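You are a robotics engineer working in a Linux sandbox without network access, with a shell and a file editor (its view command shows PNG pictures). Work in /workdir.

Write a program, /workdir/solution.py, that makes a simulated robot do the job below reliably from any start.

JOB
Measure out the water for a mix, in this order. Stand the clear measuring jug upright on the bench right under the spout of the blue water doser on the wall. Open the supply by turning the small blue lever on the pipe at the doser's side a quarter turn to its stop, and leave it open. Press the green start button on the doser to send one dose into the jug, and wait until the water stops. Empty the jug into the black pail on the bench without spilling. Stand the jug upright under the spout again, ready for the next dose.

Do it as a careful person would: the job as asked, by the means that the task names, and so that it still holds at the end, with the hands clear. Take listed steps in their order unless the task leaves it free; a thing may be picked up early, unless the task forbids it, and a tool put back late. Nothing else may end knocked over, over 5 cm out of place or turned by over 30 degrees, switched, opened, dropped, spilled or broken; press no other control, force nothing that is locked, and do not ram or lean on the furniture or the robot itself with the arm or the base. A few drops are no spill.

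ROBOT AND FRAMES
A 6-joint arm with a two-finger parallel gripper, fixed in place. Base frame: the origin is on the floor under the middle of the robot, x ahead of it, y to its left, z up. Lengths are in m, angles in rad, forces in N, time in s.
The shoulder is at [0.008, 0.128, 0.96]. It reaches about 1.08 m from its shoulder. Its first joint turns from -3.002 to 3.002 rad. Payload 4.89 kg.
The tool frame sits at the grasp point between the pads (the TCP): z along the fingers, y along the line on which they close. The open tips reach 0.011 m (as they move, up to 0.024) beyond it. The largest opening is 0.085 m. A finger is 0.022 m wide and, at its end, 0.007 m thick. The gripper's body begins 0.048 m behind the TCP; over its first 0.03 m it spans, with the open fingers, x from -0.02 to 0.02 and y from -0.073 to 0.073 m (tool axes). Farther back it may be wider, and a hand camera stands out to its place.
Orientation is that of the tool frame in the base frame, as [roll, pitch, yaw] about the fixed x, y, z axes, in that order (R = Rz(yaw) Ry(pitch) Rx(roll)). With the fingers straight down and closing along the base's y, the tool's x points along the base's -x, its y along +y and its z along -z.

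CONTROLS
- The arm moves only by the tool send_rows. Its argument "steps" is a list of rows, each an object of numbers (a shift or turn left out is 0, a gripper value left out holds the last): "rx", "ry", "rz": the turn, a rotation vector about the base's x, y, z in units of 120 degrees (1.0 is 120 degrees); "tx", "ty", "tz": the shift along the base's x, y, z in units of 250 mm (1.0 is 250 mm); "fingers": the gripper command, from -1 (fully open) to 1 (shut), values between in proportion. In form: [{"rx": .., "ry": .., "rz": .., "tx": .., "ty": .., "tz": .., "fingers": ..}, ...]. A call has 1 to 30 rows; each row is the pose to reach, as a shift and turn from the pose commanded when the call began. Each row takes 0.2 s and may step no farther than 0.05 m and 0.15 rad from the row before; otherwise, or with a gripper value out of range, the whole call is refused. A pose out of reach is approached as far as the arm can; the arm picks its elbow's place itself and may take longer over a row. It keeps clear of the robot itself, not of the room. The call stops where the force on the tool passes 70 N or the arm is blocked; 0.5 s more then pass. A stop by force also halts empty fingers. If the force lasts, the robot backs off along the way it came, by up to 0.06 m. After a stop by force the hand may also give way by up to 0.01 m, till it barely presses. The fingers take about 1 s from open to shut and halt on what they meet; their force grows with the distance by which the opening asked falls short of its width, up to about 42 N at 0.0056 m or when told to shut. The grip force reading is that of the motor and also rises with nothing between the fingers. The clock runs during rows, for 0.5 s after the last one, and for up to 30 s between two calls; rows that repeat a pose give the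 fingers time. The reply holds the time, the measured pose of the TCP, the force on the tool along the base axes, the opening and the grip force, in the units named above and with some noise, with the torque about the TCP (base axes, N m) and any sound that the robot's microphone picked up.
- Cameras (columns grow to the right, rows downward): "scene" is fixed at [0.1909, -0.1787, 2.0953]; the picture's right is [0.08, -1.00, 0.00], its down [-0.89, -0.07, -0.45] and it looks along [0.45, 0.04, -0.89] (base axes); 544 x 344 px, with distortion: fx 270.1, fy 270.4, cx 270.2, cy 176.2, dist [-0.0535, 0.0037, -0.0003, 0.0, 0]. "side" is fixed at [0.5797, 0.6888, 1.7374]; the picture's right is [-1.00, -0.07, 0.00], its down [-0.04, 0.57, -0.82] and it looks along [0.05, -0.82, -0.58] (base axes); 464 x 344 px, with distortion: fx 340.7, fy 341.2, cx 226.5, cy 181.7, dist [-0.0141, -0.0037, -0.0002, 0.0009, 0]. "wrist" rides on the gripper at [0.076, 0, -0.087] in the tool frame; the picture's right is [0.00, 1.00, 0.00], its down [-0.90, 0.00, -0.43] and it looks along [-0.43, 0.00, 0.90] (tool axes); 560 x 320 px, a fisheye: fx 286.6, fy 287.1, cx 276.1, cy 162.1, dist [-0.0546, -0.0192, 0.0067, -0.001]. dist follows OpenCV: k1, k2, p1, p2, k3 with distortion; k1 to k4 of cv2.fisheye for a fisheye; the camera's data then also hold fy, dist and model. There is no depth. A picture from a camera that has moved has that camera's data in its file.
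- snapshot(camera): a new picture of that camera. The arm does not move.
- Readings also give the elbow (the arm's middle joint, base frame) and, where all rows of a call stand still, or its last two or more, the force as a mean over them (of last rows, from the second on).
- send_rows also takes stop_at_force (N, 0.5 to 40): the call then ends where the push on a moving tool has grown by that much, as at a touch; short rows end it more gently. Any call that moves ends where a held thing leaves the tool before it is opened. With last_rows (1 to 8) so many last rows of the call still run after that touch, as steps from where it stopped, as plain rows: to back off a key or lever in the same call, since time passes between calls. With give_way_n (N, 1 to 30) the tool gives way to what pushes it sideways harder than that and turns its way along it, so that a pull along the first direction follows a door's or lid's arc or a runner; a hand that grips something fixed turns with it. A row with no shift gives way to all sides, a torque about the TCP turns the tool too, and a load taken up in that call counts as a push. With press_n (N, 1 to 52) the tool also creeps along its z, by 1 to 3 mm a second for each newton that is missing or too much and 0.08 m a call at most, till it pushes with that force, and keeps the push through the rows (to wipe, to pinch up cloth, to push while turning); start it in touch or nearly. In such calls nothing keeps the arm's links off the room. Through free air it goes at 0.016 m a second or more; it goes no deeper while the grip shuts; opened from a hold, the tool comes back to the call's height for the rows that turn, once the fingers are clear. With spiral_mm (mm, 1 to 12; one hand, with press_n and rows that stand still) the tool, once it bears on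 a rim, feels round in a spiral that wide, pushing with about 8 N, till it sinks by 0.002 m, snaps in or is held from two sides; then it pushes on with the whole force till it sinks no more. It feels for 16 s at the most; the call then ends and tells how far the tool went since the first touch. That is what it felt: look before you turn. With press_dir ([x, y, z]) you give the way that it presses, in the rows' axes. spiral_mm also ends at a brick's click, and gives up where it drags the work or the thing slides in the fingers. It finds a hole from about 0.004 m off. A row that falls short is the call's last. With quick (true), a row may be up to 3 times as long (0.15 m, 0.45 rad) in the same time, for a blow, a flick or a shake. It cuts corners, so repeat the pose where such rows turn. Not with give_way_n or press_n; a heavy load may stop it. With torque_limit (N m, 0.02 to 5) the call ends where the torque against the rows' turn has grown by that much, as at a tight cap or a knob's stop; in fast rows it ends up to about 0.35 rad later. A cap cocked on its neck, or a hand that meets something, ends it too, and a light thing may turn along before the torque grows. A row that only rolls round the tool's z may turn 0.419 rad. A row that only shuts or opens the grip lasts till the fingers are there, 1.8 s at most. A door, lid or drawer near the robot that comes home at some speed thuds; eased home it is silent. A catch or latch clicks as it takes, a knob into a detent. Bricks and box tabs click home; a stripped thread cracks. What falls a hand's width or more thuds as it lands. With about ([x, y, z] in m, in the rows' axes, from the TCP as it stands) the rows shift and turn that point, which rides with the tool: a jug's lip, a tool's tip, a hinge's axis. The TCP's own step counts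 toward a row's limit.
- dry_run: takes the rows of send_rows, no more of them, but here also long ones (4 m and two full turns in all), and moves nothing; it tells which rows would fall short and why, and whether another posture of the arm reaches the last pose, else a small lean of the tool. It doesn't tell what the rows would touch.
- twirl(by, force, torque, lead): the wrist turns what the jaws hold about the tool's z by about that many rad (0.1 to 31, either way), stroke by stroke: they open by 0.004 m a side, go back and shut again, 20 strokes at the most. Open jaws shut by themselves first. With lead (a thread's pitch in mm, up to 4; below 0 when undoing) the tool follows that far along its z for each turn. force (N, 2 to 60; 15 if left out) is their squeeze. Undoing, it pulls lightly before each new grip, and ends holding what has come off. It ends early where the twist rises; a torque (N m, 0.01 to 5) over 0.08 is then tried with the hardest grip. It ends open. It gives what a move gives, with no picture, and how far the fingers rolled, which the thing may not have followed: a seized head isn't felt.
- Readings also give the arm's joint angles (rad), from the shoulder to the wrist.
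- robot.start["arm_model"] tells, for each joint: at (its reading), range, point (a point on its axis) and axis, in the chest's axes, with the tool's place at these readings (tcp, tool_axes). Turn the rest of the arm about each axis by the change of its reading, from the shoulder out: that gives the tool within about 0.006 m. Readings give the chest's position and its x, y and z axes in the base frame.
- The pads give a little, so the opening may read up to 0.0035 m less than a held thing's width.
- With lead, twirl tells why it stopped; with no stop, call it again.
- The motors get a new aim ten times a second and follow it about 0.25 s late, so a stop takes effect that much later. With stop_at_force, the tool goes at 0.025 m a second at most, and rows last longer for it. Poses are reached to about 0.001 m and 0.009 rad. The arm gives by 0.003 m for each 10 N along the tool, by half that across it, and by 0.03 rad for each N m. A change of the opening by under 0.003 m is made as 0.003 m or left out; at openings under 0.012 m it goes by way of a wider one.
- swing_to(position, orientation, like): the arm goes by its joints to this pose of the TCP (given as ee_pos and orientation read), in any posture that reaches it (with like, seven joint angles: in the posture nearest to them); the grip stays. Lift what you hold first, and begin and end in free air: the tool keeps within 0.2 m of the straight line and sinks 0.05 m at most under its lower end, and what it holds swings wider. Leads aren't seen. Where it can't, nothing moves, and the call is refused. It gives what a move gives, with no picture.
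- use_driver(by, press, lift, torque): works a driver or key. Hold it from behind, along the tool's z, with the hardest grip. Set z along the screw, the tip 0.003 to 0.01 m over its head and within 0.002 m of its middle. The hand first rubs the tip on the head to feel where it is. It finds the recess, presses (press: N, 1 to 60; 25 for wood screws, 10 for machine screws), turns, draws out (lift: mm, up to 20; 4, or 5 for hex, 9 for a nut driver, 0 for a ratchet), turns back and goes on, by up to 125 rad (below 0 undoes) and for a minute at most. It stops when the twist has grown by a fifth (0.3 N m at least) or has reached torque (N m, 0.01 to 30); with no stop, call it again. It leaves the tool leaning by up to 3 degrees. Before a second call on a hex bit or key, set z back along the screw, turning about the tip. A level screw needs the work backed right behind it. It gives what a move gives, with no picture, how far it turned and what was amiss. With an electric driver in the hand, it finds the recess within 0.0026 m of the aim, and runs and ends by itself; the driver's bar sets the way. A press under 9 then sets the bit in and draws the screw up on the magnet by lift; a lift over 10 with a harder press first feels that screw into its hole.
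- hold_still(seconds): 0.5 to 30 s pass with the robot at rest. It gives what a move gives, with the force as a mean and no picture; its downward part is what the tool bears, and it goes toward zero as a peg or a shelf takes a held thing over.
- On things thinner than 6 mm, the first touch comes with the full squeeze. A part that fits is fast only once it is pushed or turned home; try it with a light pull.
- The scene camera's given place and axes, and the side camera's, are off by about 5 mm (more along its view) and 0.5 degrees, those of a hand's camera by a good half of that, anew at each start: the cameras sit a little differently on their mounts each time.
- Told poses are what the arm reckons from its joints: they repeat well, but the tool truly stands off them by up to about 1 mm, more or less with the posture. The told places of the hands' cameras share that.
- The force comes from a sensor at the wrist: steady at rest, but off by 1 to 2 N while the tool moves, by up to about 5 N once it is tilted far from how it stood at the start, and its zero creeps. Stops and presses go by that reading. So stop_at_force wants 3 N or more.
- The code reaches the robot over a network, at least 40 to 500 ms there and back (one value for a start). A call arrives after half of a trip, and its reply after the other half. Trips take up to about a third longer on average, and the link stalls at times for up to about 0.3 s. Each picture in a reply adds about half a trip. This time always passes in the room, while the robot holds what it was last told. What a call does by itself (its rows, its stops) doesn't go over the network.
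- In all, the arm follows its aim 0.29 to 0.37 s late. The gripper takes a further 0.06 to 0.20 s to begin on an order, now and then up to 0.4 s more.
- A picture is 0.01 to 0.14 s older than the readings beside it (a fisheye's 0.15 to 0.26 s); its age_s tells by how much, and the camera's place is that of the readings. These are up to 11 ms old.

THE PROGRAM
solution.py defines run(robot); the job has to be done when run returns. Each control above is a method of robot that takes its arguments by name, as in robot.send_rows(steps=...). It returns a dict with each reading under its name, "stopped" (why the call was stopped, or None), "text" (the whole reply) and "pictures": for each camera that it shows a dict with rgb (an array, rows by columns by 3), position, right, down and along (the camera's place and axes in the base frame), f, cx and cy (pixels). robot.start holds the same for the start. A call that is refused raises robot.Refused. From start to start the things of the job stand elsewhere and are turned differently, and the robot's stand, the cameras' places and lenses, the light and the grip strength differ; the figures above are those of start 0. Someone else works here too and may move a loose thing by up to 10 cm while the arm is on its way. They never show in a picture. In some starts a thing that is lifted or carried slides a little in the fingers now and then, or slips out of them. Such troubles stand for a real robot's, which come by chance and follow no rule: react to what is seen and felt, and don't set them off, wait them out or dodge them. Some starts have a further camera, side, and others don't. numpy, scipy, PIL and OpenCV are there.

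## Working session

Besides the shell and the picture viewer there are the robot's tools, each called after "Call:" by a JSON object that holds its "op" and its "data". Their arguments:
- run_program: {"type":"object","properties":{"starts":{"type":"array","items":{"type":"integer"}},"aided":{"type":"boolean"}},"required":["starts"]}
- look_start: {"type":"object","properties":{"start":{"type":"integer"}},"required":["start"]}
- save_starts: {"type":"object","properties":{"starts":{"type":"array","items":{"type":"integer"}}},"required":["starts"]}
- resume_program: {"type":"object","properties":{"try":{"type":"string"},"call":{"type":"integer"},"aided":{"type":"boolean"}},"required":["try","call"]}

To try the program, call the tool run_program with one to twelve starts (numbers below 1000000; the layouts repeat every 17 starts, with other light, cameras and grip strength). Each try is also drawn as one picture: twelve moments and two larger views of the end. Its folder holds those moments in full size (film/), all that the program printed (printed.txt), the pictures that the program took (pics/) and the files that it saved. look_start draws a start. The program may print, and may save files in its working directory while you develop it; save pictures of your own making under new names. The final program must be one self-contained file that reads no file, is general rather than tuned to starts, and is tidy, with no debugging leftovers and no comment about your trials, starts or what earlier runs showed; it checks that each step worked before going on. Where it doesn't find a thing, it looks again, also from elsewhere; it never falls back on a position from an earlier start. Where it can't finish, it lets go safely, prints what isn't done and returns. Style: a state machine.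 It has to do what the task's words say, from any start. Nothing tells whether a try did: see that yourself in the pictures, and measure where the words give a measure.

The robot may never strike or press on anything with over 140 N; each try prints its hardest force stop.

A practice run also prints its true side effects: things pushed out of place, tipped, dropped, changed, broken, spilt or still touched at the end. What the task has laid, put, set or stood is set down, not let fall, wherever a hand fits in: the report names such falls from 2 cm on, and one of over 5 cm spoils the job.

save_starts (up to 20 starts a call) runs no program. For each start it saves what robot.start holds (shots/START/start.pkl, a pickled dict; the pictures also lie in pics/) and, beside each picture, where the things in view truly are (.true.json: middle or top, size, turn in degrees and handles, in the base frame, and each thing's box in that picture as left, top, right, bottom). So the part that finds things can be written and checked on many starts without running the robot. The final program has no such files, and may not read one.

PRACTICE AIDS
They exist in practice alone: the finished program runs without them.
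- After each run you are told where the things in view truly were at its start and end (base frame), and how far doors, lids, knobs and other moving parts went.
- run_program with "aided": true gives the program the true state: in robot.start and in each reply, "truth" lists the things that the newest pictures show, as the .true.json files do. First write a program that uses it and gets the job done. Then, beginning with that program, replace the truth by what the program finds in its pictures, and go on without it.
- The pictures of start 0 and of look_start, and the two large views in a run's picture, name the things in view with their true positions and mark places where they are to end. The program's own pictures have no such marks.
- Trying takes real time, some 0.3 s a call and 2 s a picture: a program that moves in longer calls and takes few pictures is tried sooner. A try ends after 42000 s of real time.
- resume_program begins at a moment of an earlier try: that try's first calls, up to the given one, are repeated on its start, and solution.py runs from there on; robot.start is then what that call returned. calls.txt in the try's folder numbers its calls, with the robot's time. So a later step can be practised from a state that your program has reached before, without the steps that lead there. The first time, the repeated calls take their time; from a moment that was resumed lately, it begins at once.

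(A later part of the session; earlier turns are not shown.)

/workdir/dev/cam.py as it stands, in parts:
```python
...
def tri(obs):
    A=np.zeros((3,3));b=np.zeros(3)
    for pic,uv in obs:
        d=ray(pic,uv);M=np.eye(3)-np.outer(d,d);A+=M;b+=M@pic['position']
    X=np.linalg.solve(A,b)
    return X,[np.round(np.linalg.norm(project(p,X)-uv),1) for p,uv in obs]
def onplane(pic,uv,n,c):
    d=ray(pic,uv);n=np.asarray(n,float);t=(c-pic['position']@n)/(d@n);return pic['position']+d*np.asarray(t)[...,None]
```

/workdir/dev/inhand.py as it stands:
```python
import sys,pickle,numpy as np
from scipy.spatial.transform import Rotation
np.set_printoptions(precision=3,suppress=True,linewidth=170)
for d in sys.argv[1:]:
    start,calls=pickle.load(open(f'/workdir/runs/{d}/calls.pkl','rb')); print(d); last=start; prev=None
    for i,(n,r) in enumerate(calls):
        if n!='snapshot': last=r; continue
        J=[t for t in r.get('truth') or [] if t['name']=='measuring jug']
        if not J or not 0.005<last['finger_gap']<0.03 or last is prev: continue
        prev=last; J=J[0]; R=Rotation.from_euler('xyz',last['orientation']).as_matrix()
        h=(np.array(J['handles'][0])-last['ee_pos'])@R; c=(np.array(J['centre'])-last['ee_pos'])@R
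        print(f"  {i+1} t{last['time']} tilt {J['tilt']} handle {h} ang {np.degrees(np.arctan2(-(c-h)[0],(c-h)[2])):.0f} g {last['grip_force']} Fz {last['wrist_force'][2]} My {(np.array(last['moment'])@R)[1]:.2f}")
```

```bash
cd /workdir; python3 - <<'E'
import pickle
s,c=pickle.load(open(f'/workdir/runs/007_start1/calls.pkl','rb')); print(c[0][1]['text']); print([k for k in c[0][1]])
import collections
keys=collections.Counter()
for d in (2,3,5,6):
    s,c=pickle.load(open(f'/workdir/runs/007_start{d}/calls.pkl','rb'))
    for i,(n,r) in enumerate(c):
        for l in r['text'].split('\n'):
            k=l.split(':')[0]
            if k not in ('time','ee_pos','orientation','wrist_force','moment','finger_gap','grip_force','joint angles','elbow','chest position','chest axes','mean force','taken') and not k.startswith('joints allow'): print(d,i+1,l[:150])
E
grep -h -E "^(weight|poured)" runs/007_start[2356]/printed.txt | tr '\n' ' '; python3 dev/inhand.py 007_start5 | tail -11
```

```text
time: 1.5
ee_pos: [0.2896, -0.2626, 1.3698]
orientation: [-3.14, 0.159, 3.11]
wrist_force: [0.2, -0.6, -0.1]
moment: [0.1, 0.01, 0.0]
finger_gap: 0.0853
grip_force: 0.0
joint angles: [-1.367, -0.281, 0.0, 1.203, 0.962, 1.417, -1.332]
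elbow: [0.0429, 0.1171, 1.368]
out of reach, approached as far as the arm can: row 4 (row 4: the arm would meet the robot's body; short by 0.031 m and 0.087 rad)
joints allow a turn about the tool's z of: [4.363, -1.571]
chest position: [-0.0, -0.0001, 0.96]
chest axes: [[1.0, 0.0, 0.0], [0.0, 1.0, 0.0], [0.0, 0.0, 1.0]]
['stopped', 'text', 'time', 'ee_pos', 'orientation', 'wrist_force', 'moment', 'finger_gap', 'grip_force', 'joint angles', 'elbow', 'out of reach, approached as far as the arm can', "joints allow a turn about the tool's z of", 'chest position', 'chest axes', 'truth']
2 29 stopped in row 14: the force on the tool changed by as much as was asked; the commanded pose now lies on the row's line, as far along as the tool got
2 55 heard: click
2 55 stopped in row 11: the force on the tool changed by as much as was asked; the commanded pose now lies on the row's line, as far along as the tool got
2 96 stopped in row 5: the force on the tool changed by as much as was asked; the commanded pose now lies on the row's line, as far along as the tool got
3 29 stopped in row 14: the force on the tool changed by as much as was asked; the commanded pose now lies on the row's line, as far along as the tool got
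3 55 heard: click
3 55 stopped in row 10: the force on the tool changed by as much as was asked; the commanded pose now lies on the row's line, as far along as the tool got
3 96 stopped in row 3: the force on the tool changed by as much as was asked; the commanded pose now lies on the row's line, as far along as the tool got
5 29 stopped in row 14: the force on the tool changed by as much as was asked; the commanded pose now lies on the row's line, as far along as the tool got
5 55 heard: click
5 55 stopped in row 11: the force on the tool changed by as much as was asked; the commanded pose now lies on the row's line, as far along as the tool got
5 96 stopped in row 4: the force on the tool changed by as much as was asked; the commanded pose now lies on the row's line, as far along as the tool got
6 29 stopped in row 14: the force on the tool changed by as much as was asked; the commanded pose now lies on the row's line, as far along as the tool got
6 55 heard: click
6 55 stopped in row 10: the force on the tool changed by as much as was asked; the commanded pose now lies on the row's line, as far along as the tool got
6 96 stopped in row 5: the force on the tool changed by as much as was asked; the commanded pose now lies on the row's line, as far along as the tool got
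weight [-0.16 -0.33  1.46] weight [-0.14  0.4   4.27] poured [ 0.17 -1.17  2.43] weight [0.23 0.09 1.15] weight [-1.21 -0.06  4.18] poured [-0.1  -0.32  0.36] weight [-0.3   0.25  1.68] weight [-0.34  0.47  3.58] poured [-0.09  0.23  3.02] weight [0.31 0.   1.61] weight [-0.73 -0.07  4.88] poured [-0.25 -0.6   3.2 ]   30 t57.8 tilt 1 handle [0.001 0.    0.013] ang 83 g 31.0 Fz 0.7 My 0.03
  68 t139.3 tilt 0 handle [ 0.005 -0.     0.011] ang 47 g 30.9 Fz 1.0 My 0.17
  71 t144.2 tilt 11 handle [ 0.004 -0.     0.012] ang 37 g 30.6 Fz -2.4 My 0.17
  73 t149.7 tilt 16 handle [ 0.003 -0.     0.012] ang 32 g 30.3 Fz -3.7 My 0.43
  76 t157.3 tilt 20 handle [ 0.002 -0.     0.013] ang 26 g 30.7 Fz -2.6 My 0.47
  79 t161.2 tilt 22 handle [ 0.002 -0.     0.014] ang 25 g 30.9 Fz -2.8 My 0.35
  83 t168.7 tilt 67 handle [ 0.003 -0.     0.014] ang 25 g 31.1 Fz -3.4 My -0.01
  88 t186.2 tilt 127 handle [ 0.003 -0.     0.014] ang 25 g 30.4 Fz -0.2 My -0.21
  92 t195.1 tilt 22 handle [0.002 0.    0.013] ang 25 g 30.8 Fz 0.2 My 0.12
  95 t208.0 tilt 11 handle [ 0.003 -0.001  0.012] ang 35 g 31.0 Fz 1.3 My -0.11
  97 t210.2 tilt 11 handle [ 0.003 -0.001  0.012] ang 36 g 31.1 Fz -0.3 My 0.13
```

```bash
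cd /workdir/dev; cat > /tmp/t.py <<'E'
import sys; sys.path.insert(0,'/workdir/dev')
from cam import *; import pickle
np.set_printoptions(precision=3,suppress=True)
P=lambda i,c='scene':pickle.load(open(f'/workdir/shots/{i}/start.pkl','rb'))['pictures'][c]
def o(i,x,y,c='scene'):
    k=i%9; w=544 if c=='scene' else 464
    return P(i,c),np.array([x-w*(k%3),y-344*(k//3)],float)
print('foot',tri([o(3,105,522),o(5,1268,618),o(9,120,108),o(15,336,774),o(16,711,985),o(1,683,108)]))
print('head top',tri([o(5,1167,643),o(16,586,985),o(14,1538,400)]))
for a in [(5,1150,601),(5,1206,656),(5,1186,686),(5,1129,640),(16,548,947),(16,606,936),(16,626,1018),(16,568,1030)]: print(a,onplane(*o(*a),[0,0,1],1.62))
E
python3 /tmp/t.py
```

```text
foot (array([-0.055, -0.173,  0.855]), [np.float64(2.7), np.float64(3.5), np.float64(3.1), np.float64(1.3), np.float64(4.4), np.float64(1.8)])
head top (array([-0.023, -0.178,  1.58 ]), [np.float64(8.5), np.float64(5.6), np.float64(3.0)])
(5, 1150, 601) [ 0.019 -0.076  1.62 ]
(5, 1206, 656) [ 0.073 -0.236  1.62 ]
(5, 1186, 686) [ 0.011 -0.264  1.62 ]
(5, 1129, 640) [-0.054 -0.122  1.62 ]
(16, 548, 947) [-0.039 -0.093  1.62 ]
(16, 606, 936) [ 0.062 -0.146  1.62 ]
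(16, 626, 1018) [ 0.033 -0.296  1.62 ]
(16, 568, 1030) [-0.059 -0.251  1.62 ]
```

```bash
cd /workdir && ls -la . dev runs && cat dev/p1_geom.py dev/p2_arm.py
```

```text
.:
total 60
drwxr-xr-x  8 agent agent  4096 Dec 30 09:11 .
drwxr-xr-x 22 root  root   4096 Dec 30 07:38 ..
drwxr-xr-x  2 agent agent  4096 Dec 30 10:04 dev
drwxr-xr-x  2 agent agent  4096 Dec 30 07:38 pics
drwxr-xr-x 14 agent agent  4096 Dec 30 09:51 runs
drwxr-xr-x 19 agent agent  4096 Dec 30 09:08 shots
-rw-r--r--  1 agent agent 27438 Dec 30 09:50 solution.py
drwxr-xr-x  3 agent agent  4096 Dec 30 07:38 start0
drwxr-xr-x  2 agent agent  4096 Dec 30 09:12 v

dev:
total 84
drwxr-xr-x 2 agent agent  4096 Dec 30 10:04 .
drwxr-xr-x 8 agent agent  4096 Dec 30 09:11 ..
-rw-r--r-- 1 agent agent 12915 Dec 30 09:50 aided_job.py
-rw-r--r-- 1 agent agent  1373 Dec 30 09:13 cam.py
-rw-r--r-- 1 agent agent   920 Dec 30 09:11 e1.py
-rw-r--r-- 1 agent agent  1960 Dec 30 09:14 e2.py
-rw-r--r-- 1 agent agent  1034 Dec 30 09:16 e3.py
-rw-r--r-- 1 agent agent  2594 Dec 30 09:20 e4.py
-rw-r--r-- 1 agent agent  1300 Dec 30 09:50 fake.py
-rw-r--r-- 1 agent agent   899 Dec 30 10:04 inhand.py
-rw-r--r-- 1 agent agent  3487 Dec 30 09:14 lib0.py
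-rw-r--r-- 1 agent agent  1083 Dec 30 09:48 logger.py
-rw-r--r-- 1 agent agent   999 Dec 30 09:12 mont.py
-rw-r--r-- 1 agent agent  5198 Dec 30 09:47 p1_geom.py
-rw-r--r-- 1 agent agent  8242 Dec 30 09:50 p2_arm.py

runs:
total 56
drwxr-xr-x 14 agent agent 4096 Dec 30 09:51 .
drwxr-xr-x  8 agent agent 4096 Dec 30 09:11 ..
drwxr-xr-x  4 agent agent 4096 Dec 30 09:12 002_start0
drwxr-xr-x  4 agent agent 4096 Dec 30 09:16 003_start0
drwxr-xr-x  4 agent agent 4096 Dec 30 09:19 004_start0
drwxr-xr-x  4 agent agent 4096 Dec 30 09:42 005_start0
drwxr-xr-x  4 agent agent 4096 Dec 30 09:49 006_start1
drwxr-xr-x  4 agent agent 4096 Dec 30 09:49 006_start4
drwxr-xr-x  4 agent agent 4096 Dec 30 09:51 007_start1
drwxr-xr-x  4 agent agent 4096 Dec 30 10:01 007_start2
drwxr-xr-x  4 agent agent 4096 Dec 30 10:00 007_start3
drwxr-xr-x  4 agent agent 4096 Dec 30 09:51 007_start4
drwxr-xr-x  4 agent agent 4096 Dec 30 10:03 007_start5
drwxr-xr-x  4 agent agent 4096 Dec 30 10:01 007_start6
"""Measure out one dose of water with a jug and empty it into the black pail.

The job is a state machine (class Job). It is helped by an arm with a clearance
check (Arm, Room) and by model-based vision (Picture and the functions below it).

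A tool pose is [x, y, z, azimuth, dip, roll]: the fingers point along the azimuth,
dipped below the horizon. A jug pose is [x, y, z, yaw, tilt]: the middle of its foot,
the way its handle points, and how far it is tipped away from the handle.
"""
from collections import namedtuple

import cv2
import numpy as np
from scipy.optimize import least_squares
from scipy.spatial.transform import Rotation

deg = np.radians
UP = np.array([0.0, 0.0, 1.0])

# The hand, in the tool frame.
OPEN, AJAR, SHUT = 0.085, 0.055, 0.0
TIP_REACH, FINGER_HALF_WIDTH, SHUT_HALF_THICKNESS = 0.024, 0.011, 0.014
CAMERA_PLACE, CAMERA_LEAN = np.array([0.076, 0.0, -0.087]), np.arctan2(0.43, 0.90)

# The doser's parts, from the spot of the bench under its spout; x points into the wall.
FACE_X = 0.11
BUTTON, BUTTON_RADIUS = np.array([0.101, -0.06, 0.34]), 0.0125
DISPLAY, DISPLAY_HALF = np.array([0.108, 0.0, 0.42]), (0.06, 0.018)
LAMP = np.array([0.108, -0.10, 0.42])
LEVER_PIVOT = np.array([0.167, 0.23, 0.36])
LEVER_LENGTH, LEVER_HALF_WIDTH = 0.063, 0.0085
FITTINGS = np.array([  # boxes as lower and upper corner
    [[0.235, -3.0, -1.0], [1.0, 3.0, 2.0]],         # wall
    [[0.11, -0.13, 0.28], [0.25, 0.13, 0.48]],      # housing
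    [[0.09, 0.04, 0.32], [0.11, 0.08, 0.36]],       # dial
    [[-0.01, -0.01, 0.235], [0.15, 0.01, 0.275]],   # spout arm
    [[-0.01, -0.01, 0.195], [0.01, 0.01, 0.25]],    # spout nozzle
    [[0.165, 0.13, 0.345], [0.24, 0.34, 0.425]]])   # valve and pipe
BENCH_X, BENCH_Y = (-0.47, 0.18), (-0.70, 0.25)     # the part of the bench that is searched

# The vessels: radius at the foot and at the rim, and height.
Vessel = namedtuple("Vessel", "foot rim height")
JUG, PAIL = Vessel(0.045, 0.0548, 0.14), Vessel(0.068, 0.087, 0.13)
HANDLE = np.array([[0.058, 0, 0.12], [0.084, 0, 0.119], [0.099, 0, 0.104], [0.095, 0, 0.025]])
HANDLE_RADIUS = 0.0075

# A way to hold the jug: the TCP in the jug's frame, and the tool's azimuth and dip there.
Grip = namedtuple("Grip", "place azimuth dip")


class Trouble(Exception):
    """A step cannot be carried out."""


class Slipped(Exception):
    """The jug has left the fingers."""


# ---------------------------------------------------------------- geometry

def wrap(angle):
    return (angle + np.pi) % (2 * np.pi) - np.pi


def heading(angle):
    return np.stack([np.cos(angle), np.sin(angle), np.zeros_like(angle, dtype=float)], -1)


def unit(v):
    return v / (np.linalg.norm(v, axis=-1, keepdims=True) + 1e-12)


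def dot(a, b):
    return np.sum(a * b, -1)


def tool_axes(pose):
    return Rotation.from_euler("ZYZ", pose[..., 3:6] + [0, np.pi / 2, 0]).as_matrix()


def jug_axes(jug):
    return Rotation.from_euler("ZY", jug[..., 3:5] * [1, -1]).as_matrix()


def shifted(pose, by):
    return np.r_[pose[:3] + by, pose[3:]]


def backed(pose, distance):
    return shifted(pose, -distance * tool_axes(pose)[:, 2])


def viewpoint(target, distance, azimuth, dip, roll=0.0):
    """The tool pose from which the wrist camera looks straight at the target."""
    pose = np.r_[target, azimuth, dip + CAMERA_LEAN, roll]
    along = np.array([-np.sin(CAMERA_LEAN), 0, np.cos(CAMERA_LEAN)])
    return shifted(pose, -tool_axes(pose) @ (CAMERA_PLACE + distance * along))


def handle_grip(dip, azimuth=np.pi):
    pads = 0.005 * tool_axes(np.r_[0, 0, 0, azimuth, dip, 0])[:, 2]
    return Grip(np.array([0.098, 0, 0.087]) - pads, azimuth, dip)


def tool_for(jug, grip):
    return np.r_[jug[:3] + jug_axes(jug) @ grip.place, jug[3] + grip.azimuth, grip.dip + jug[4], 0]


def jug_for(pose, grip):
    angles = pose[..., 3:5] - [grip.azimuth, grip.dip]
    axes = jug_axes(np.concatenate([pose[..., :3], angles], -1))
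    return np.concatenate([pose[..., :3] - axes @ grip.place, angles], -1)


def along_line(stops, share):
    """Points at these shares of a line through evenly spaced stops."""
    knots = np.linspace(0, 1, len(stops))
    return np.stack([np.interp(share, knots, column) for column in np.transpose(stops)], -1)


def jug_surface():
    """Points on the jug's wall and handle, in its own frame."""
    ring = heading(np.linspace(0, 2 * np.pi, 16, endpoint=False))
    wall = [ring * np.interp(s, [0, 1], JUG[:2]) + s * JUG.height * UP for s in np.linspace(0, 1, 6)]
    return np.vstack(wall + [along_line(HANDLE, np.linspace(0, 1, 10))])


def pacing(stops, step, swing):
    """How many rows it takes to get to each stop, at this shift and turn a row."""
    legs = np.diff(stops, axis=0)
    rows = np.maximum(np.linalg.norm(legs[:, :3], axis=1) / step,
                      np.linalg.norm(legs[:, 3:], axis=1) / swing)
    return np.r_[0, np.cumsum(rows + 1e-6)]


def sample(stops, knots, at):
    return np.stack([np.interp(at, knots, column) for column in np.transpose(stops)], -1)


def trace(stops):
    """Poses close together along a path."""
    knots = pacing(stops, 0.015, 0.08)
    return sample(stops, knots, np.linspace(0, knots[-1], int(knots[-1]) + 2))


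# ---------------------------------------------------------------- arm and room

class Arm:
    """Moves the tool along paths of poses, and knows where that puts the links."""

    def __init__(self, robot):
        self.robot, self.reply, self.gap = robot, robot.start, OPEN
        model, chest = robot.start["arm_model"], np.array(robot.start["chest position"])
        point, axis = np.array(model["point"]), np.array(model["axis"])
        span = lambda a, b: np.linalg.norm(point[a] - point[b])
        off_axis = lambda p: np.linalg.norm(np.cross(p, axis[1]))
        self.base = chest + point[0]
        self.upper, self.fore = off_axis(point[3] - point[1]), off_axis(point[4] - point[3])
        self.sideways = (point[[1, 3, 5]] - point[0]) @ axis[1]
        self.knuckle = abs((point[6] - point[5]) @ axis[5])
        self.hand = abs((model["tcp"] - point[5]) @ axis[6])
        self.limits = np.array(model["range"])[[0, 1, 3, 4, 5, 6]]
        x, y, z = self.measured_axes().T
        azimuth = np.arctan2(y[1], y[0]) - np.pi / 2
        dip = np.arctan2(-z[2], z @ heading(azimuth))
        self.pose = np.r_[self.reply["ee_pos"], wrap(azimuth), dip, 0]

    def measured_axes(self):
        return Rotation.from_euler("xyz", self.reply["orientation"]).as_matrix()

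    def posture(self, poses):
        """Joint angles and link ends for tool poses, with the elbow up."""
        axes = tool_axes(poses)
        x, y, z = np.moveaxis(axes, -1, 0)
        wrist = poses[:, :3] - self.hand * z
        away = wrist - self.base
        radius = np.maximum(np.hypot(away[:, 0], away[:, 1]), self.sideways[2])
        pan = np.arctan2(away[:, 1], away[:, 0]) - np.arcsin(self.sideways[2] / radius)
        out, side = heading(pan), heading(pan + np.pi / 2)
        link = unit(np.cross(z, side))
        knuckle = wrist - self.knuckle * link
        r, h = dot(knuckle - self.base, out), knuckle[:, 2] - self.base[2]
        a, b = self.upper, self.fore
        bend = np.arccos(np.clip((r * r + h * h - a * a - b * b) / (2 * a * b), -1, 1))
        lift = np.arctan2(r, h) - np.arctan2(b * np.sin(bend), a + b * np.cos(bend))
        pitch = lift + bend + np.arctan2(link[:, 2], dot(link, out))
        twist = np.arctan2(dot(link, y), -dot(link, x))
        twist += 2 * np.pi * np.round((pan - poses[:, 3] + poses[:, 5] - twist) / (2 * np.pi))
        angles = np.stack([pan, lift, bend, pitch, np.arccos(dot(z, side)), twist], -1)
        elbow = self.base + a * (np.sin(lift)[:, None] * out + np.cos(lift)[:, None] * UP)
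        chain = [self.base + self.sideways[0] * side, elbow + self.sideways[0] * side,
                 elbow + self.sideways[1] * side,
                 knuckle + (self.sideways[1] - self.sideways[2]) * side, knuckle, wrist]
        return angles, np.stack(chain, 1)

    def leeway(self, poses):
        """The least angle left to a joint's limit or to a singular posture."""
        q = self.posture(poses)[0]
        return min((q - self.limits[:, 0]).min(), (self.limits[:, 1] - q).min(),
                   q[:, 2].min() - 0.25, q[:, 4].min() - 0.25, np.pi - 0.25 - q[:, 4].max())

    def balls(self, poses, gap):
        """Centres and radii of balls that cover the hand and the links."""
        half = gap / 2
        hand = [[0, 0, -z, 0.043] for z in (0.085, 0.115, 0.15, 0.19, 0.23, 0.26)]
        hand += [[0.078, 0, -0.094, 0.024], [0.05, 0, -0.12, 0.025], [-0.04, 0, -0.12, 0.025]]
        for s in (-1, 1):
            hand += [[0, s * (half + 0.006), 0.012, 0.013], [0, s * (half + 0.008), -0.01, 0.014],
                     [0, s * (half + 0.012), -0.035, 0.022], [0, s * (0.035 + half / 3), -0.068, 0.025]]
        hand = np.array(hand)
        centres = [poses[:, None, :3] + hand[:, :3] @ np.swapaxes(tool_axes(poses), 1, 2)]
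        radii = [hand[:, 3]]
        chain = self.posture(poses)[1]
        for i, shares, radius in ((0, np.linspace(0.25, 1, 6), 0.06), (1, (0.5, 1.2), 0.062),
                                  (2, np.linspace(0, 1, 9), 0.046), (3, (-0.1, 0.4, 1), 0.048),
                                  (4, (-0.15, 0.5), 0.046)):
            shares = np.array(shares)[None, :, None]
            centres.append(chain[:, i, None] * (1 - shares) + chain[:, i + 1, None] * shares)
            radii.append(np.full(shares.size, radius))
        return np.concatenate(centres, 1), np.concatenate(radii)

    def send(self, poses, **options):
        """One call of rows. Returns why it stopped, or None."""
        turns = Rotation.from_matrix(tool_axes(poses) @ self.measured_axes().T).as_rotvec() / deg(120)
        shifts = (poses[:, :3] - self.reply["ee_pos"]) / 0.25
        rows = [dict(zip(("rx", "ry", "rz", "tx", "ty", "tz", "fingers"),
                         map(float, (*turn, *shift, 1 - 2 * self.gap / OPEN))))
                for turn, shift in zip(turns, shifts)]
        try:
            self.reply = self.robot.send_rows(steps=rows, **options)
        except self.robot.Refused as refusal:
            raise Trouble(f"a move was refused: {refusal}") from None
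        passed = trace(np.vstack([self.pose, poses]))
        miss = (np.linalg.norm(passed[:, :3] - self.reply["ee_pos"], axis=1)
                + 0.2 * np.linalg.norm(tool_axes(passed) - self.measured_axes(), axis=(1, 2)))
        nearest = passed[np.argmin(miss)] if self.reply["stopped"] else poses[-1]
        self.pose = np.r_[self.reply["ee_pos"], nearest[3:]]
        return self.reply["stopped"]

    def glide(self, stops, step=0.036, swing=0.11, **options):
        """Go through the stops, easing in and out. Returns why it stopped, or None."""
        stops = np.vstack([self.pose, stops])
        knots = pacing(stops, step, swing)
        ends = np.linspace(0, knots[-1], int(knots[-1] // 27) + 2)
        for begin, end in zip(ends, ends[1:]):
            count = np.arange(1, int(np.ceil(end - begin)) + 4)
            pace = np.cumsum(np.minimum(np.minimum(count, count[::-1]), 4))
            stopped = self.send(sample(stops, knots, begin + (end - begin) * pace / pace[-1]), **options)
            if stopped:
                return stopped
        return None

    def set_gap(self, gap):
        self.gap = gap
        self.send(self.pose[None])

    def rest(self, seconds):
        """Stand still. Returns the mean force on the tool."""
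        self.reply = self.robot.hold_still(seconds=seconds)
        return np.array(self.reply["mean force"])


class Room:
    """What has been found of the workplace, and how far things keep from it."""

    def __init__(self):
        self.doser = None  # x, y, z of the spot under the spout, and the wall's yaw
        self.jug = None    # its pose, while it stands
        self.pail = None   # the middle of its foot

    def at(self, offset):
        """A point given from the spot under the spout, in the base frame."""
        return self.doser[:3] + Rotation.from_euler("z", self.doser[3]).apply(offset)

    def local(self, points):
        return (points - self.doser[:3]) @ Rotation.from_euler("z", self.doser[3]).as_matrix()

    def distance(self, points, bench=True, jug=True):
        """From each point to the nearest known thing."""
        if self.doser is None:
            return np.full(points.shape[:-1], np.inf)
        local = self.local(points)
        beyond = np.maximum(FITTINGS[:, 0] - local[..., None, :], local[..., None, :] - FITTINGS[:, 1])
        gaps = [np.linalg.norm(np.maximum(beyond, 0), axis=-1).min(-1)]
        if bench:
            gaps.append(np.maximum(local[..., 2] - 0.03, BENCH_X[0] - local[..., 0]))
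        for place, vessel in ((self.pail, PAIL), (self.jug if jug else None, JUG)):
            if place is not None:
                d = points - place[:3]
                wall = np.interp(d[..., 2], [0, vessel.height], vessel[:2])
                gaps.append(np.hypot(np.maximum(np.hypot(d[..., 0], d[..., 1]) - wall, 0),
                                     np.maximum(d[..., 2] - vessel.height, 0)))
        if jug and self.jug is not None:
            handle = self.jug[:3] + along_line(HANDLE, np.linspace(0, 1, 10)) @ jug_axes(self.jug).T
            gaps.append(np.linalg.norm(points[..., None, :] - handle, axis=-1).min(-1) - HANDLE_RADIUS)
        return np.min(gaps, 0)
```

```bash
cd /workdir && cat dev/aided_job.py dev/logger.py dev/fake.py dev/cam.py dev/mont.py dev/inhand.py
```

```text
MARGIN, LEEWAY = 0.012, 0.04
CARRY_HEIGHT = 0.03


class Job:
    def __init__(self, robot):
        self.robot, self.arm, self.room = robot, Arm(robot), Room()
        self.grip = None
        self.truth = {}
        self.note(robot.start)

    def note(self, r):
        for t in r.get("truth", []): self.truth[t["name"]] = t
        t = self.truth.get("measuring jug")
        if t and self.grip is None:
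            yaw = deg(t["yaw"]); c = np.array(t["centre"]) - 0.0272 * heading(yaw)
            self.room.jug = np.r_[c[:2], 0.86, yaw, 0]
        self.room.pail = np.r_[self.truth["mixing pail"]["centre"][:2], 0.86]
        self.room.doser = np.r_[self.truth["doser stand"]["top"], 0]

    def look(self, tag, camera="wrist"):
        self.robot.tag = tag
        r = self.robot.snapshot(camera=camera); self.note(r)
        t = self.truth["measuring jug"]; a = self.arm.reply
        print(tag, camera, a["time"], "jug", t["centre"], t["yaw"], t["tilt"], "pail", self.truth["mixing pail"]["centre"][:2], "gap", a["finger_gap"], a["grip_force"], "F", a["wrist_force"], a["moment"])
        if self.grip is not None:
            ax = self.arm.measured_axes(); print("     handle in tool", np.round((np.array(t["handles"][0]) - a["ee_pos"]) @ ax, 3), "centre", np.round((np.array(t["centre"]) - a["ee_pos"]) @ ax, 3))

    def clearance(self, stops, grip=None, jug=True, gap=None):
        poses = trace(np.array(stops))
        if self.arm.leeway(poses) < LEEWAY:
            return -1.0
        centres, radii = self.arm.balls(poses, self.arm.gap if gap is None else gap)
        least = (self.room.distance(centres, jug=jug and grip is None) - radii).min()
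        if grip is not None:
            jugs = jug_for(poses, grip)
            points = jugs[:, None, :3] + jug_surface() @ np.swapaxes(jug_axes(jugs), 1, 2)
            least = min(least, self.room.distance(points, bench=False, jug=False).min())
        return least

    def route(self, goal):
        start = self.arm.pose
        needed = min(MARGIN * 2, self.clearance([start, start]) - 0.003, self.clearance([goal, goal]) - 0.003)
        top = max(start[2], goal[2])
        options = [[goal], [np.r_[start[:2], top, start[3:]], np.r_[goal[:2], top, goal[3:]], goal]]
        if self.room.doser is not None:
            for back, height in ((0.12, 0.28), (0.2, 0.33), (0.27, 0.42)):
                def hub(p):
                    x, y, z = self.room.local(p[:3])
                    return np.r_[self.room.at([min(x, -back), y, max(z, height)]), p[3:]]
                options.append([hub(start), hub(goal), goal])
        for stops in options:
            if self.clearance([start] + stops) >= max(needed, 0):
                return stops
        return None

    def go(self, stops, **options):
        stopped = self.arm.glide(stops, **options)
        if stopped:
            print("STOP", stopped, self.arm.reply["text"])
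            if self.grip is not None and self.arm.reply["finger_gap"] < 0.006: raise Slipped()
            raise Trouble(stopped)

    def travel(self, *goals):
        for goal in goals:
            if self.clearance([goal, goal]) >= MARGIN:
                stops = self.route(goal)
                if stops:
                    return self.go(stops)
        raise Trouble("no clear way")

    def survey(self):
        room = self.room
        self.travel(np.array([0.48, -0.1, 1.34, deg(-10), deg(38), 0])); self.look("doser0")
        aim = room.at([FACE_X, 0.06, 0.42])
        for az, dip, roll in ((-25, 10, 40), (15, 25, -40)):
            self.travel(viewpoint(aim, 0.3, deg(az), deg(dip), deg(roll))); self.look("doser")
        self.panel()
        self.arm.gap = SHUT
        self.travel(viewpoint(room.at([-0.2, -0.08, 0]), 0.58, 0, deg(72))); self.look("overview"); self.look("overview", "scene")
        return self.take_empty

    def panel(self):
        self.arm.gap = OPEN
        self.travel(viewpoint(self.room.at([FACE_X, 0.0, 0.41]), 0.3, 0, deg(5))); self.look("panel")

    def close_look(self):
        top = self.room.jug[:3] + JUG.height * UP
        self.travel(*[viewpoint(top, 0.24, deg(az), deg(dip)) for dip in (72, 55, 40) for az in (0, -30, 30)])
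        self.look("jug")

    def carry_route(self, start, goal, grip):
        ways = [[start, goal], [start, np.r_[goal[:3], start[3:]], goal], [start, np.r_[start[:3], goal[3:]], goal]]
        for x, y in ((-0.2, 0.1), (-0.26, 0.12), (-0.2, 0.16), (-0.22, -0.06), (-0.3, 0.0)):
            spot = np.r_[self.room.at([x, y, 0])[:2], max(start[2], goal[2])]
            ways.append([start, np.r_[spot, start[3:]], np.r_[spot, goal[3:]], goal])
        best = (-1, None)
        for way in ways:
            stops = [tool_for(j, grip) for j in trace(np.array(way))]
            c = self.clearance(stops, grip)
            if c > best[0] + 0.003: best = (c, stops)
            if c > 0.02: break
        return best

    def take(self, grips, reach=0.11):
        for attempt in range(3):
            jug = self.room.jug.copy()
            best = None
            for grip in grips:
                pan = np.arctan2(jug[1], jug[0] - 0.06) - 0.25
                rel = wrap(jug[3] + grip.azimuth - pan)
                for skew in (0, 0.07, 0.14, 0.2):
                    j = np.r_[jug[:3], pan + rel - np.sign(rel) * skew - grip.azimuth, 0]
                    j[:3] += (jug_axes(jug) - jug_axes(j)) @ grip.place
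                    at = tool_for(j, grip)
                    c = self.clearance([backed(at, reach), at], jug=False, gap=AJAR)
                    if c > -1: break
                print("grip", np.round([grip.azimuth, grip.dip, skew, c], 3))
                if best is None or c > best[0] + 0.003: best = (c, grip, j, at)
                if c > MARGIN: break
            c, grip, j, at = best
            if c < 0: raise Trouble("no grip")
            self.arm.gap = AJAR
            stops = self.route(backed(at, reach))
            self.go(stops); self.look("pregrasp")
            if np.abs(self.room.jug - jug)[:3].max() > 0.005:
                print("MOVED"); self.close_look(); continue
            self.go([at], step=0.005, stop_at_force=6); self.look("between"); self.look("between", "scene")
            if np.abs(self.room.jug - jug)[:3].max() > 0.005:
                print("MOVED"); self.go([backed(at, reach)]); self.close_look(); continue
            self.arm.set_gap(SHUT); zero = self.arm.rest(0.6)
            self.grip = grip; self.look("gripped")
            return j, zero
        raise Trouble("take")

    def set_down(self):
        jug = jug_for(self.arm.pose, self.grip); jug[2] = self.room.doser[2] - 0.012
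        self.look("over")
        print("down:", self.arm.glide([tool_for(jug, self.grip)], step=0.003, stop_at_force=4))
        self.look("down")
        self.arm.set_gap(AJAR); self.grip = None
        self.go([backed(self.arm.pose, 0.11)], step=0.025); self.look("released")

    def take_empty(self):
        self.close_look()
        jug, zero = self.take([handle_grip(deg(d)) for d in (90, 70, 55)])
        self.go([shifted(self.arm.pose, CARRY_HEIGHT * UP)], step=0.01)
        print("weight", zero - self.arm.rest(0.8)); self.look("lifted"); self.look("lifted", "scene")
        c, stops = self.carry_route(shifted(jug, CARRY_HEIGHT * UP), np.r_[self.room.at([0, 0, CARRY_HEIGHT]), self.room.doser[3] - self.grip.azimuth, 0], self.grip); print("carry", c, len(stops))
        self.go(stops, step=0.022, swing=0.1); self.look("carried", "scene")
        self.set_down()
        return self.valve

    def jug_view(self):
        self.arm.gap = OPEN
        self.travel(viewpoint(self.room.at([0, 0, 0.11]), 0.27, deg(-25), deg(35))); self.look("check")

    def valve(self):
        room, arm = self.room, self.arm
        self.jug_view()
        self.travel(viewpoint(room.at(LEVER_PIVOT + 0.04 * UP), 0.24, 0, deg(5))); self.look("lever")
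        def finger(t, out=0.0):
            spoke, normal = np.array([0, np.sin(t), np.cos(t)]), np.array([0, np.cos(t), -np.sin(t)])
            behind = LEVER_HALF_WIDTH + SHUT_HALF_THICKNESS * abs(normal[1]) + 0.012 * abs(normal[2])
            pose = np.r_[room.at(LEVER_PIVOT + 0.049 * spoke - behind * normal + [0.003 - out, 0, 0]), room.doser[3], deg(15), 0]
            return backed(pose, 0.012)
        arm.gap = SHUT
        self.travel(finger(deg(-12), 0.1)); self.go([finger(deg(-12))], step=0.005, stop_at_force=8)
        for t in range(10, 111, 15):
            self.go([finger(deg(t - 7)), finger(deg(t))], step=0.003); self.note(arm.reply)
            print("lever", t, np.round(room.local(arm.pose[:3]) - LEVER_PIVOT, 4), arm.reply["wrist_force"], [x["now"] for x in arm.reply.get("truth", []) if "valve" in x["name"]])
        self.go([shifted(arm.pose, 0.02 * UP), shifted(arm.pose, [-0.1, 0, 0.02])], step=0.02)
        arm.gap = OPEN
        self.travel(viewpoint(room.at(LEVER_PIVOT + 0.04 * UP), 0.24, 0, deg(5))); self.look("lever")
        print("valve", self.truth["doser stop valve"]["now"])
        return self.press

    def press(self):
        room, arm = self.room, self.arm
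        self.jug_view()
        def finger(depth):
            pose = np.r_[room.at(BUTTON + [depth, 0, 0]), room.doser[3], deg(25), 0]
            return shifted(pose, tool_axes(pose) @ [FINGER_HALF_WIDTH, 0, -TIP_REACH])
        arm.gap = SHUT
        self.travel(finger(-0.06)); self.look("prepress", "scene"); self.go([finger(-0.012)])
        print("press:", arm.glide([finger(0.025)], step=0.003, stop_at_force=12), np.round(room.local(arm.pose[:3]), 4), arm.reply["wrist_force"])
        self.go([finger(-0.06)]); self.panel(); arm.rest(2); self.look("panel")
        return self.pour

    def pour_plan(self, grip, azimuth):
        room = self.room
        jugs = []
        for t in range(0, 106, 5):
            jug = np.r_[0, 0, 0, azimuth - np.pi, deg(t)]
            lip = room.pail + (PAIL.height + np.interp(t, [0, 30, 60, 90], [0.165, 0.125, 0.06, 0.025])) * UP - np.interp(t, [0, 60, 100], [0.05, 0.02, 0.005]) * heading(azimuth)
            jug[:3] = lip - jug_axes(jug) @ [-JUG.rim, 0, JUG.height]
            jugs.append(tool_for(jug, grip))
        return np.array(jugs)

    def pour(self):
        room, arm = self.room, self.arm
        jug, zero = self.take([handle_grip(deg(55))], 0.1); grip = self.grip
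        self.go([shifted(arm.pose, 0.025 * UP)], step=0.006)
        print("weight", zero - arm.rest(0.8)); self.look("lifted")
        yaw = room.doser[3] - np.pi
        out = [tool_for(np.r_[room.at(p), yaw, 0], grip) for p in ([0, 0, 0.025], [-0.1, 0, 0.025], [-0.12, 0, 0.165])]
        self.go(out[1:], step=0.015); self.look("raised"); self.look("raised", "scene")
        for attempt in range(3):
            pail = room.pail.copy()
            plans = [self.pour_plan(grip, deg(az)) for az in range(-80, -170, -5)]
            plan = max(plans, key=lambda p: min(arm.leeway(p), 0.45) - 0.1 * abs(p[0, 3] + 1.9))
            print("pour az", np.degrees(plan[0, 3]), arm.leeway(plan), self.clearance(plan, grip))
            wait = jug_for(plan[0], grip); wait[:3] -= 0.08 * heading(plan[0, 3]); wait[3] += deg(25); wait = tool_for(wait, grip)
            c, stops = self.carry_route(jug_for(arm.pose, grip), jug_for(wait, grip), grip)
            print("to pail", c)
            self.go(stops, step=0.018, swing=0.08); self.look("wait"); self.look("wait", "scene")
            if np.abs(room.pail - pail).max() > 0.005: print("PAIL MOVED"); continue
            self.go(plan[:1], step=0.018, swing=0.08); self.look("poised"); self.look("poised", "scene")
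            full = arm.rest(0.8)
            self.go(plan[1:10], step=0.015, swing=0.05); self.look("tipped"); self.look("tipped", "scene")
            if np.abs(room.pail - pail).max() > 0.005: print("PAIL MOVED"); self.go(plan[9::-1], step=0.015, swing=0.05); continue
            break
        self.go(plan[10:], swing=0.02); arm.rest(1.5); self.look("emptied"); self.look("emptied", "scene")
        self.go(plan[::-1], swing=0.08); print("poured", arm.rest(0.8) - full); self.look("upright")
        c, stops = self.carry_route(jug_for(arm.pose, grip), jug_for(out[-1], grip), grip); stops += out[::-1]
        print("back", c)
        self.go(stops, step=0.022, swing=0.1)
        self.set_down(); self.jug_view()
        self.travel(viewpoint(room.pail + 0.1 * UP, 0.3, deg(-40), deg(65))); self.look("pail")
        return None

    def run(self):
        state = self.survey
        while state:
            try:
                state = state()
            except Slipped:
                print("SLIPPED"); self.grip = None; self.arm.rest(1); self.look("slipped"); self.look("slipped", "scene"); self.look("slipped", "side")
                return
            except Trouble as t:
                print("TROUBLE", t); self.look("trouble"); self.look("trouble", "scene"); return


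def run(robot):
    Job(robot).run()


import pickle as _pickle, traceback as _tb
class _Logger:
    def __init__(self, robot):
        self._r = robot; self.start = robot.start; self.Refused = robot.Refused; self.log = []; self.tag = ""; self.last = robot.start; self.calls = []
    def __getattr__(self, name):
        f = getattr(self._r, name)
        def call(**kw):
            r = f(**kw)
            if name == "snapshot":
                self.log.append(dict(tag=self.tag, cam=kw["camera"], pic=r["pictures"][kw["camera"]], truth=r.get("truth"), reply={k: v for k, v in self.last.items() if k != "pictures"}, call=len(self.calls) + 1))
            else:
                self.last = r
            self.calls.append((name, {k: v for k, v in r.items() if k != "pictures"}))
            return r
        return call
_run = run
def run(robot):
    np.set_printoptions(precision=4, suppress=True, linewidth=170)
    lg = _Logger(robot)
    try:
        _run(lg)
    finally:
        _pickle.dump(lg.log, open("log.pkl", "wb")); _pickle.dump((robot.start, lg.calls), open("calls.pkl", "wb"))
        print(" " * 1600)
import pickle, json, glob, numpy as np
from scipy.spatial.transform import Rotation
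class Fake:
    class Refused(Exception): pass
    def __init__(s, i):
        s.start = pickle.load(open(f'/workdir/shots/{i}/start.pkl', 'rb'))
        T = {}
        for f in glob.glob(f'/workdir/shots/{i}/pics/*.true.json'):
            for t in json.load(open(f))['things']: T[t['name']] = t
        s.T = T; s.start['truth'] = list(T.values()); s.r = dict(s.start); s.tag = ''
    def send_rows(s, steps, **kw):
        assert 1 <= len(steps) <= 30
        a = np.array([[r[k] for k in ('rx', 'ry', 'rz', 'tx', 'ty', 'tz')] for r in steps]); a = np.vstack([np.zeros(6), a])
        R = Rotation.from_rotvec(a[:, :3] * np.radians(120))
        assert np.linalg.norm(np.diff(a[:, 3:], axis=0), axis=1).max() * .25 <= .05
        assert (R[1:] * R[:-1].inv()).magnitude().max() <= .15
        s.r = dict(s.r, ee_pos=list(s.r['ee_pos'] + a[-1, 3:] * .25), orientation=list((R[-1] * Rotation.from_euler('xyz', s.r['orientation'])).as_euler('xyz')), time=round(s.r['time'] + .2 * len(steps) + .8, 1))
        s.r['finger_gap'] = max(0.014, (1 - steps[-1]['fingers']) / 2 * .085)
        return s.r
    def hold_still(s, seconds): return dict(s.r, **{'mean force': [0, 0, 0]})
    def snapshot(s, camera): return s.r
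import numpy as np, cv2
def project(pic, P):
    P=np.asarray(P,float); d=P-pic['position']
    x,y,z=d@pic['right'],d@pic['down'],d@pic['along']
    k=pic['dist']
    if pic['model']=='fisheye':
        r=np.hypot(x,y)+1e-12; t=np.arctan2(r,z); t2=t*t
        s=t*(1+t2*(k[0]+t2*(k[1]+t2*(k[2]+t2*k[3]))))/r
        u,v=x*s,y*s
    else:
        x,y=x/z,y/z; r2=x*x+y*y; s=1+r2*(k[0]+r2*(k[1]+r2*k[4]))
        u=x*s+2*k[2]*x*y+k[3]*(r2+2*x*x); v=y*s+k[2]*(r2+2*y*y)+2*k[3]*x*y
    return np.stack([pic['cx']+pic['f']*u,pic['cy']+pic['fy']*v],-1)
def ray(pic,uv):
    K=np.array([[pic['f'],0,pic['cx']],[0,pic['fy'],pic['cy']],[0,0,1]])
    p=np.asarray(uv,float).reshape(-1,1,2); k=np.asarray(pic['dist'],float)
    n=(cv2.fisheye.undistortPoints(p,K,k[:4]) if pic['model']=='fisheye' else cv2.undistortPoints(p,K,k)).reshape(-1,2)
    d=n[:,:1]*pic['right']+n[:,1:]*pic['down']+pic['along']
    return (d/np.linalg.norm(d,axis=1,keepdims=True)).reshape(np.shape(uv)[:-1]+(3,))
def tri(obs):
    A=np.zeros((3,3));b=np.zeros(3)
    for pic,uv in obs:
        d=ray(pic,uv);M=np.eye(3)-np.outer(d,d);A+=M;b+=M@pic['position']
    X=np.linalg.solve(A,b)
    return X,[np.round(np.linalg.norm(project(p,X)-uv),1) for p,uv in obs]
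def onplane(pic,uv,n,c):
    d=ray(pic,uv);n=np.asarray(n,float);t=(c-pic['position']@n)/(d@n);return pic['position']+d*np.asarray(t)[...,None]
import sys,pickle,cv2,numpy as np
def mont(ims,cols,path,scale=1):
    h=max(i.shape[0] for i in ims); w=max(i.shape[1] for i in ims)
    ims=[cv2.copyMakeBorder(i,0,h-i.shape[0],0,w-i.shape[1],cv2.BORDER_CONSTANT) for i in ims]
    while len(ims)%cols: ims.append(np.zeros_like(ims[0]))
    m=np.vstack([np.hstack(ims[r:r+cols]) for r in range(0,len(ims),cols)])
    if scale!=1: m=cv2.resize(m,None,fx=scale,fy=scale,interpolation=cv2.INTER_AREA if scale<1 else cv2.INTER_CUBIC)
    cv2.imwrite(path,m)
if __name__=='__main__':
    L=pickle.load(open(sys.argv[1]+'/log.pkl','rb'))
    cols=int(sys.argv[2]) if len(sys.argv)>2 else 3
    idx=eval(sys.argv[3]) if len(sys.argv)>3 else range(len(L))
    sc=float(sys.argv[4]) if len(sys.argv)>4 else 1
    ims=[]
    for i in idx:
        im=L[i]['pic']['rgb'][...,::-1].copy()
        if L[i]['cam']=='wrist': im=im[::-1,::-1].copy()
        cv2.putText(im,str(i),(5,20),0,0.6,(0,255,255),2); ims.append(im)
    mont(ims,cols,'/workdir/v/m.png',sc)
import sys,pickle,numpy as np
from scipy.spatial.transform import Rotation
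np.set_printoptions(precision=3,suppress=True,linewidth=170)
for d in sys.argv[1:]:
    start,calls=pickle.load(open(f'/workdir/runs/{d}/calls.pkl','rb')); print(d); last=start; prev=None
    for i,(n,r) in enumerate(calls):
        if n!='snapshot': last=r; continue
        J=[t for t in r.get('truth') or [] if t['name']=='measuring jug']
        if not J or not 0.005<last['finger_gap']<0.03 or last is prev: continue
        prev=last; J=J[0]; R=Rotation.from_euler('xyz',last['orientation']).as_matrix()
        h=(np.array(J['handles'][0])-last['ee_pos'])@R; c=(np.array(J['centre'])-last['ee_pos'])@R
        print(f"  {i+1} t{last['time']} tilt {J['tilt']} handle {h} ang {np.degrees(np.arctan2(-(c-h)[0],(c-h)[2])):.0f} g {last['grip_force']} Fz {last['wrist_force'][2]} My {(np.array(last['moment'])@R)[1]:.2f}")
```

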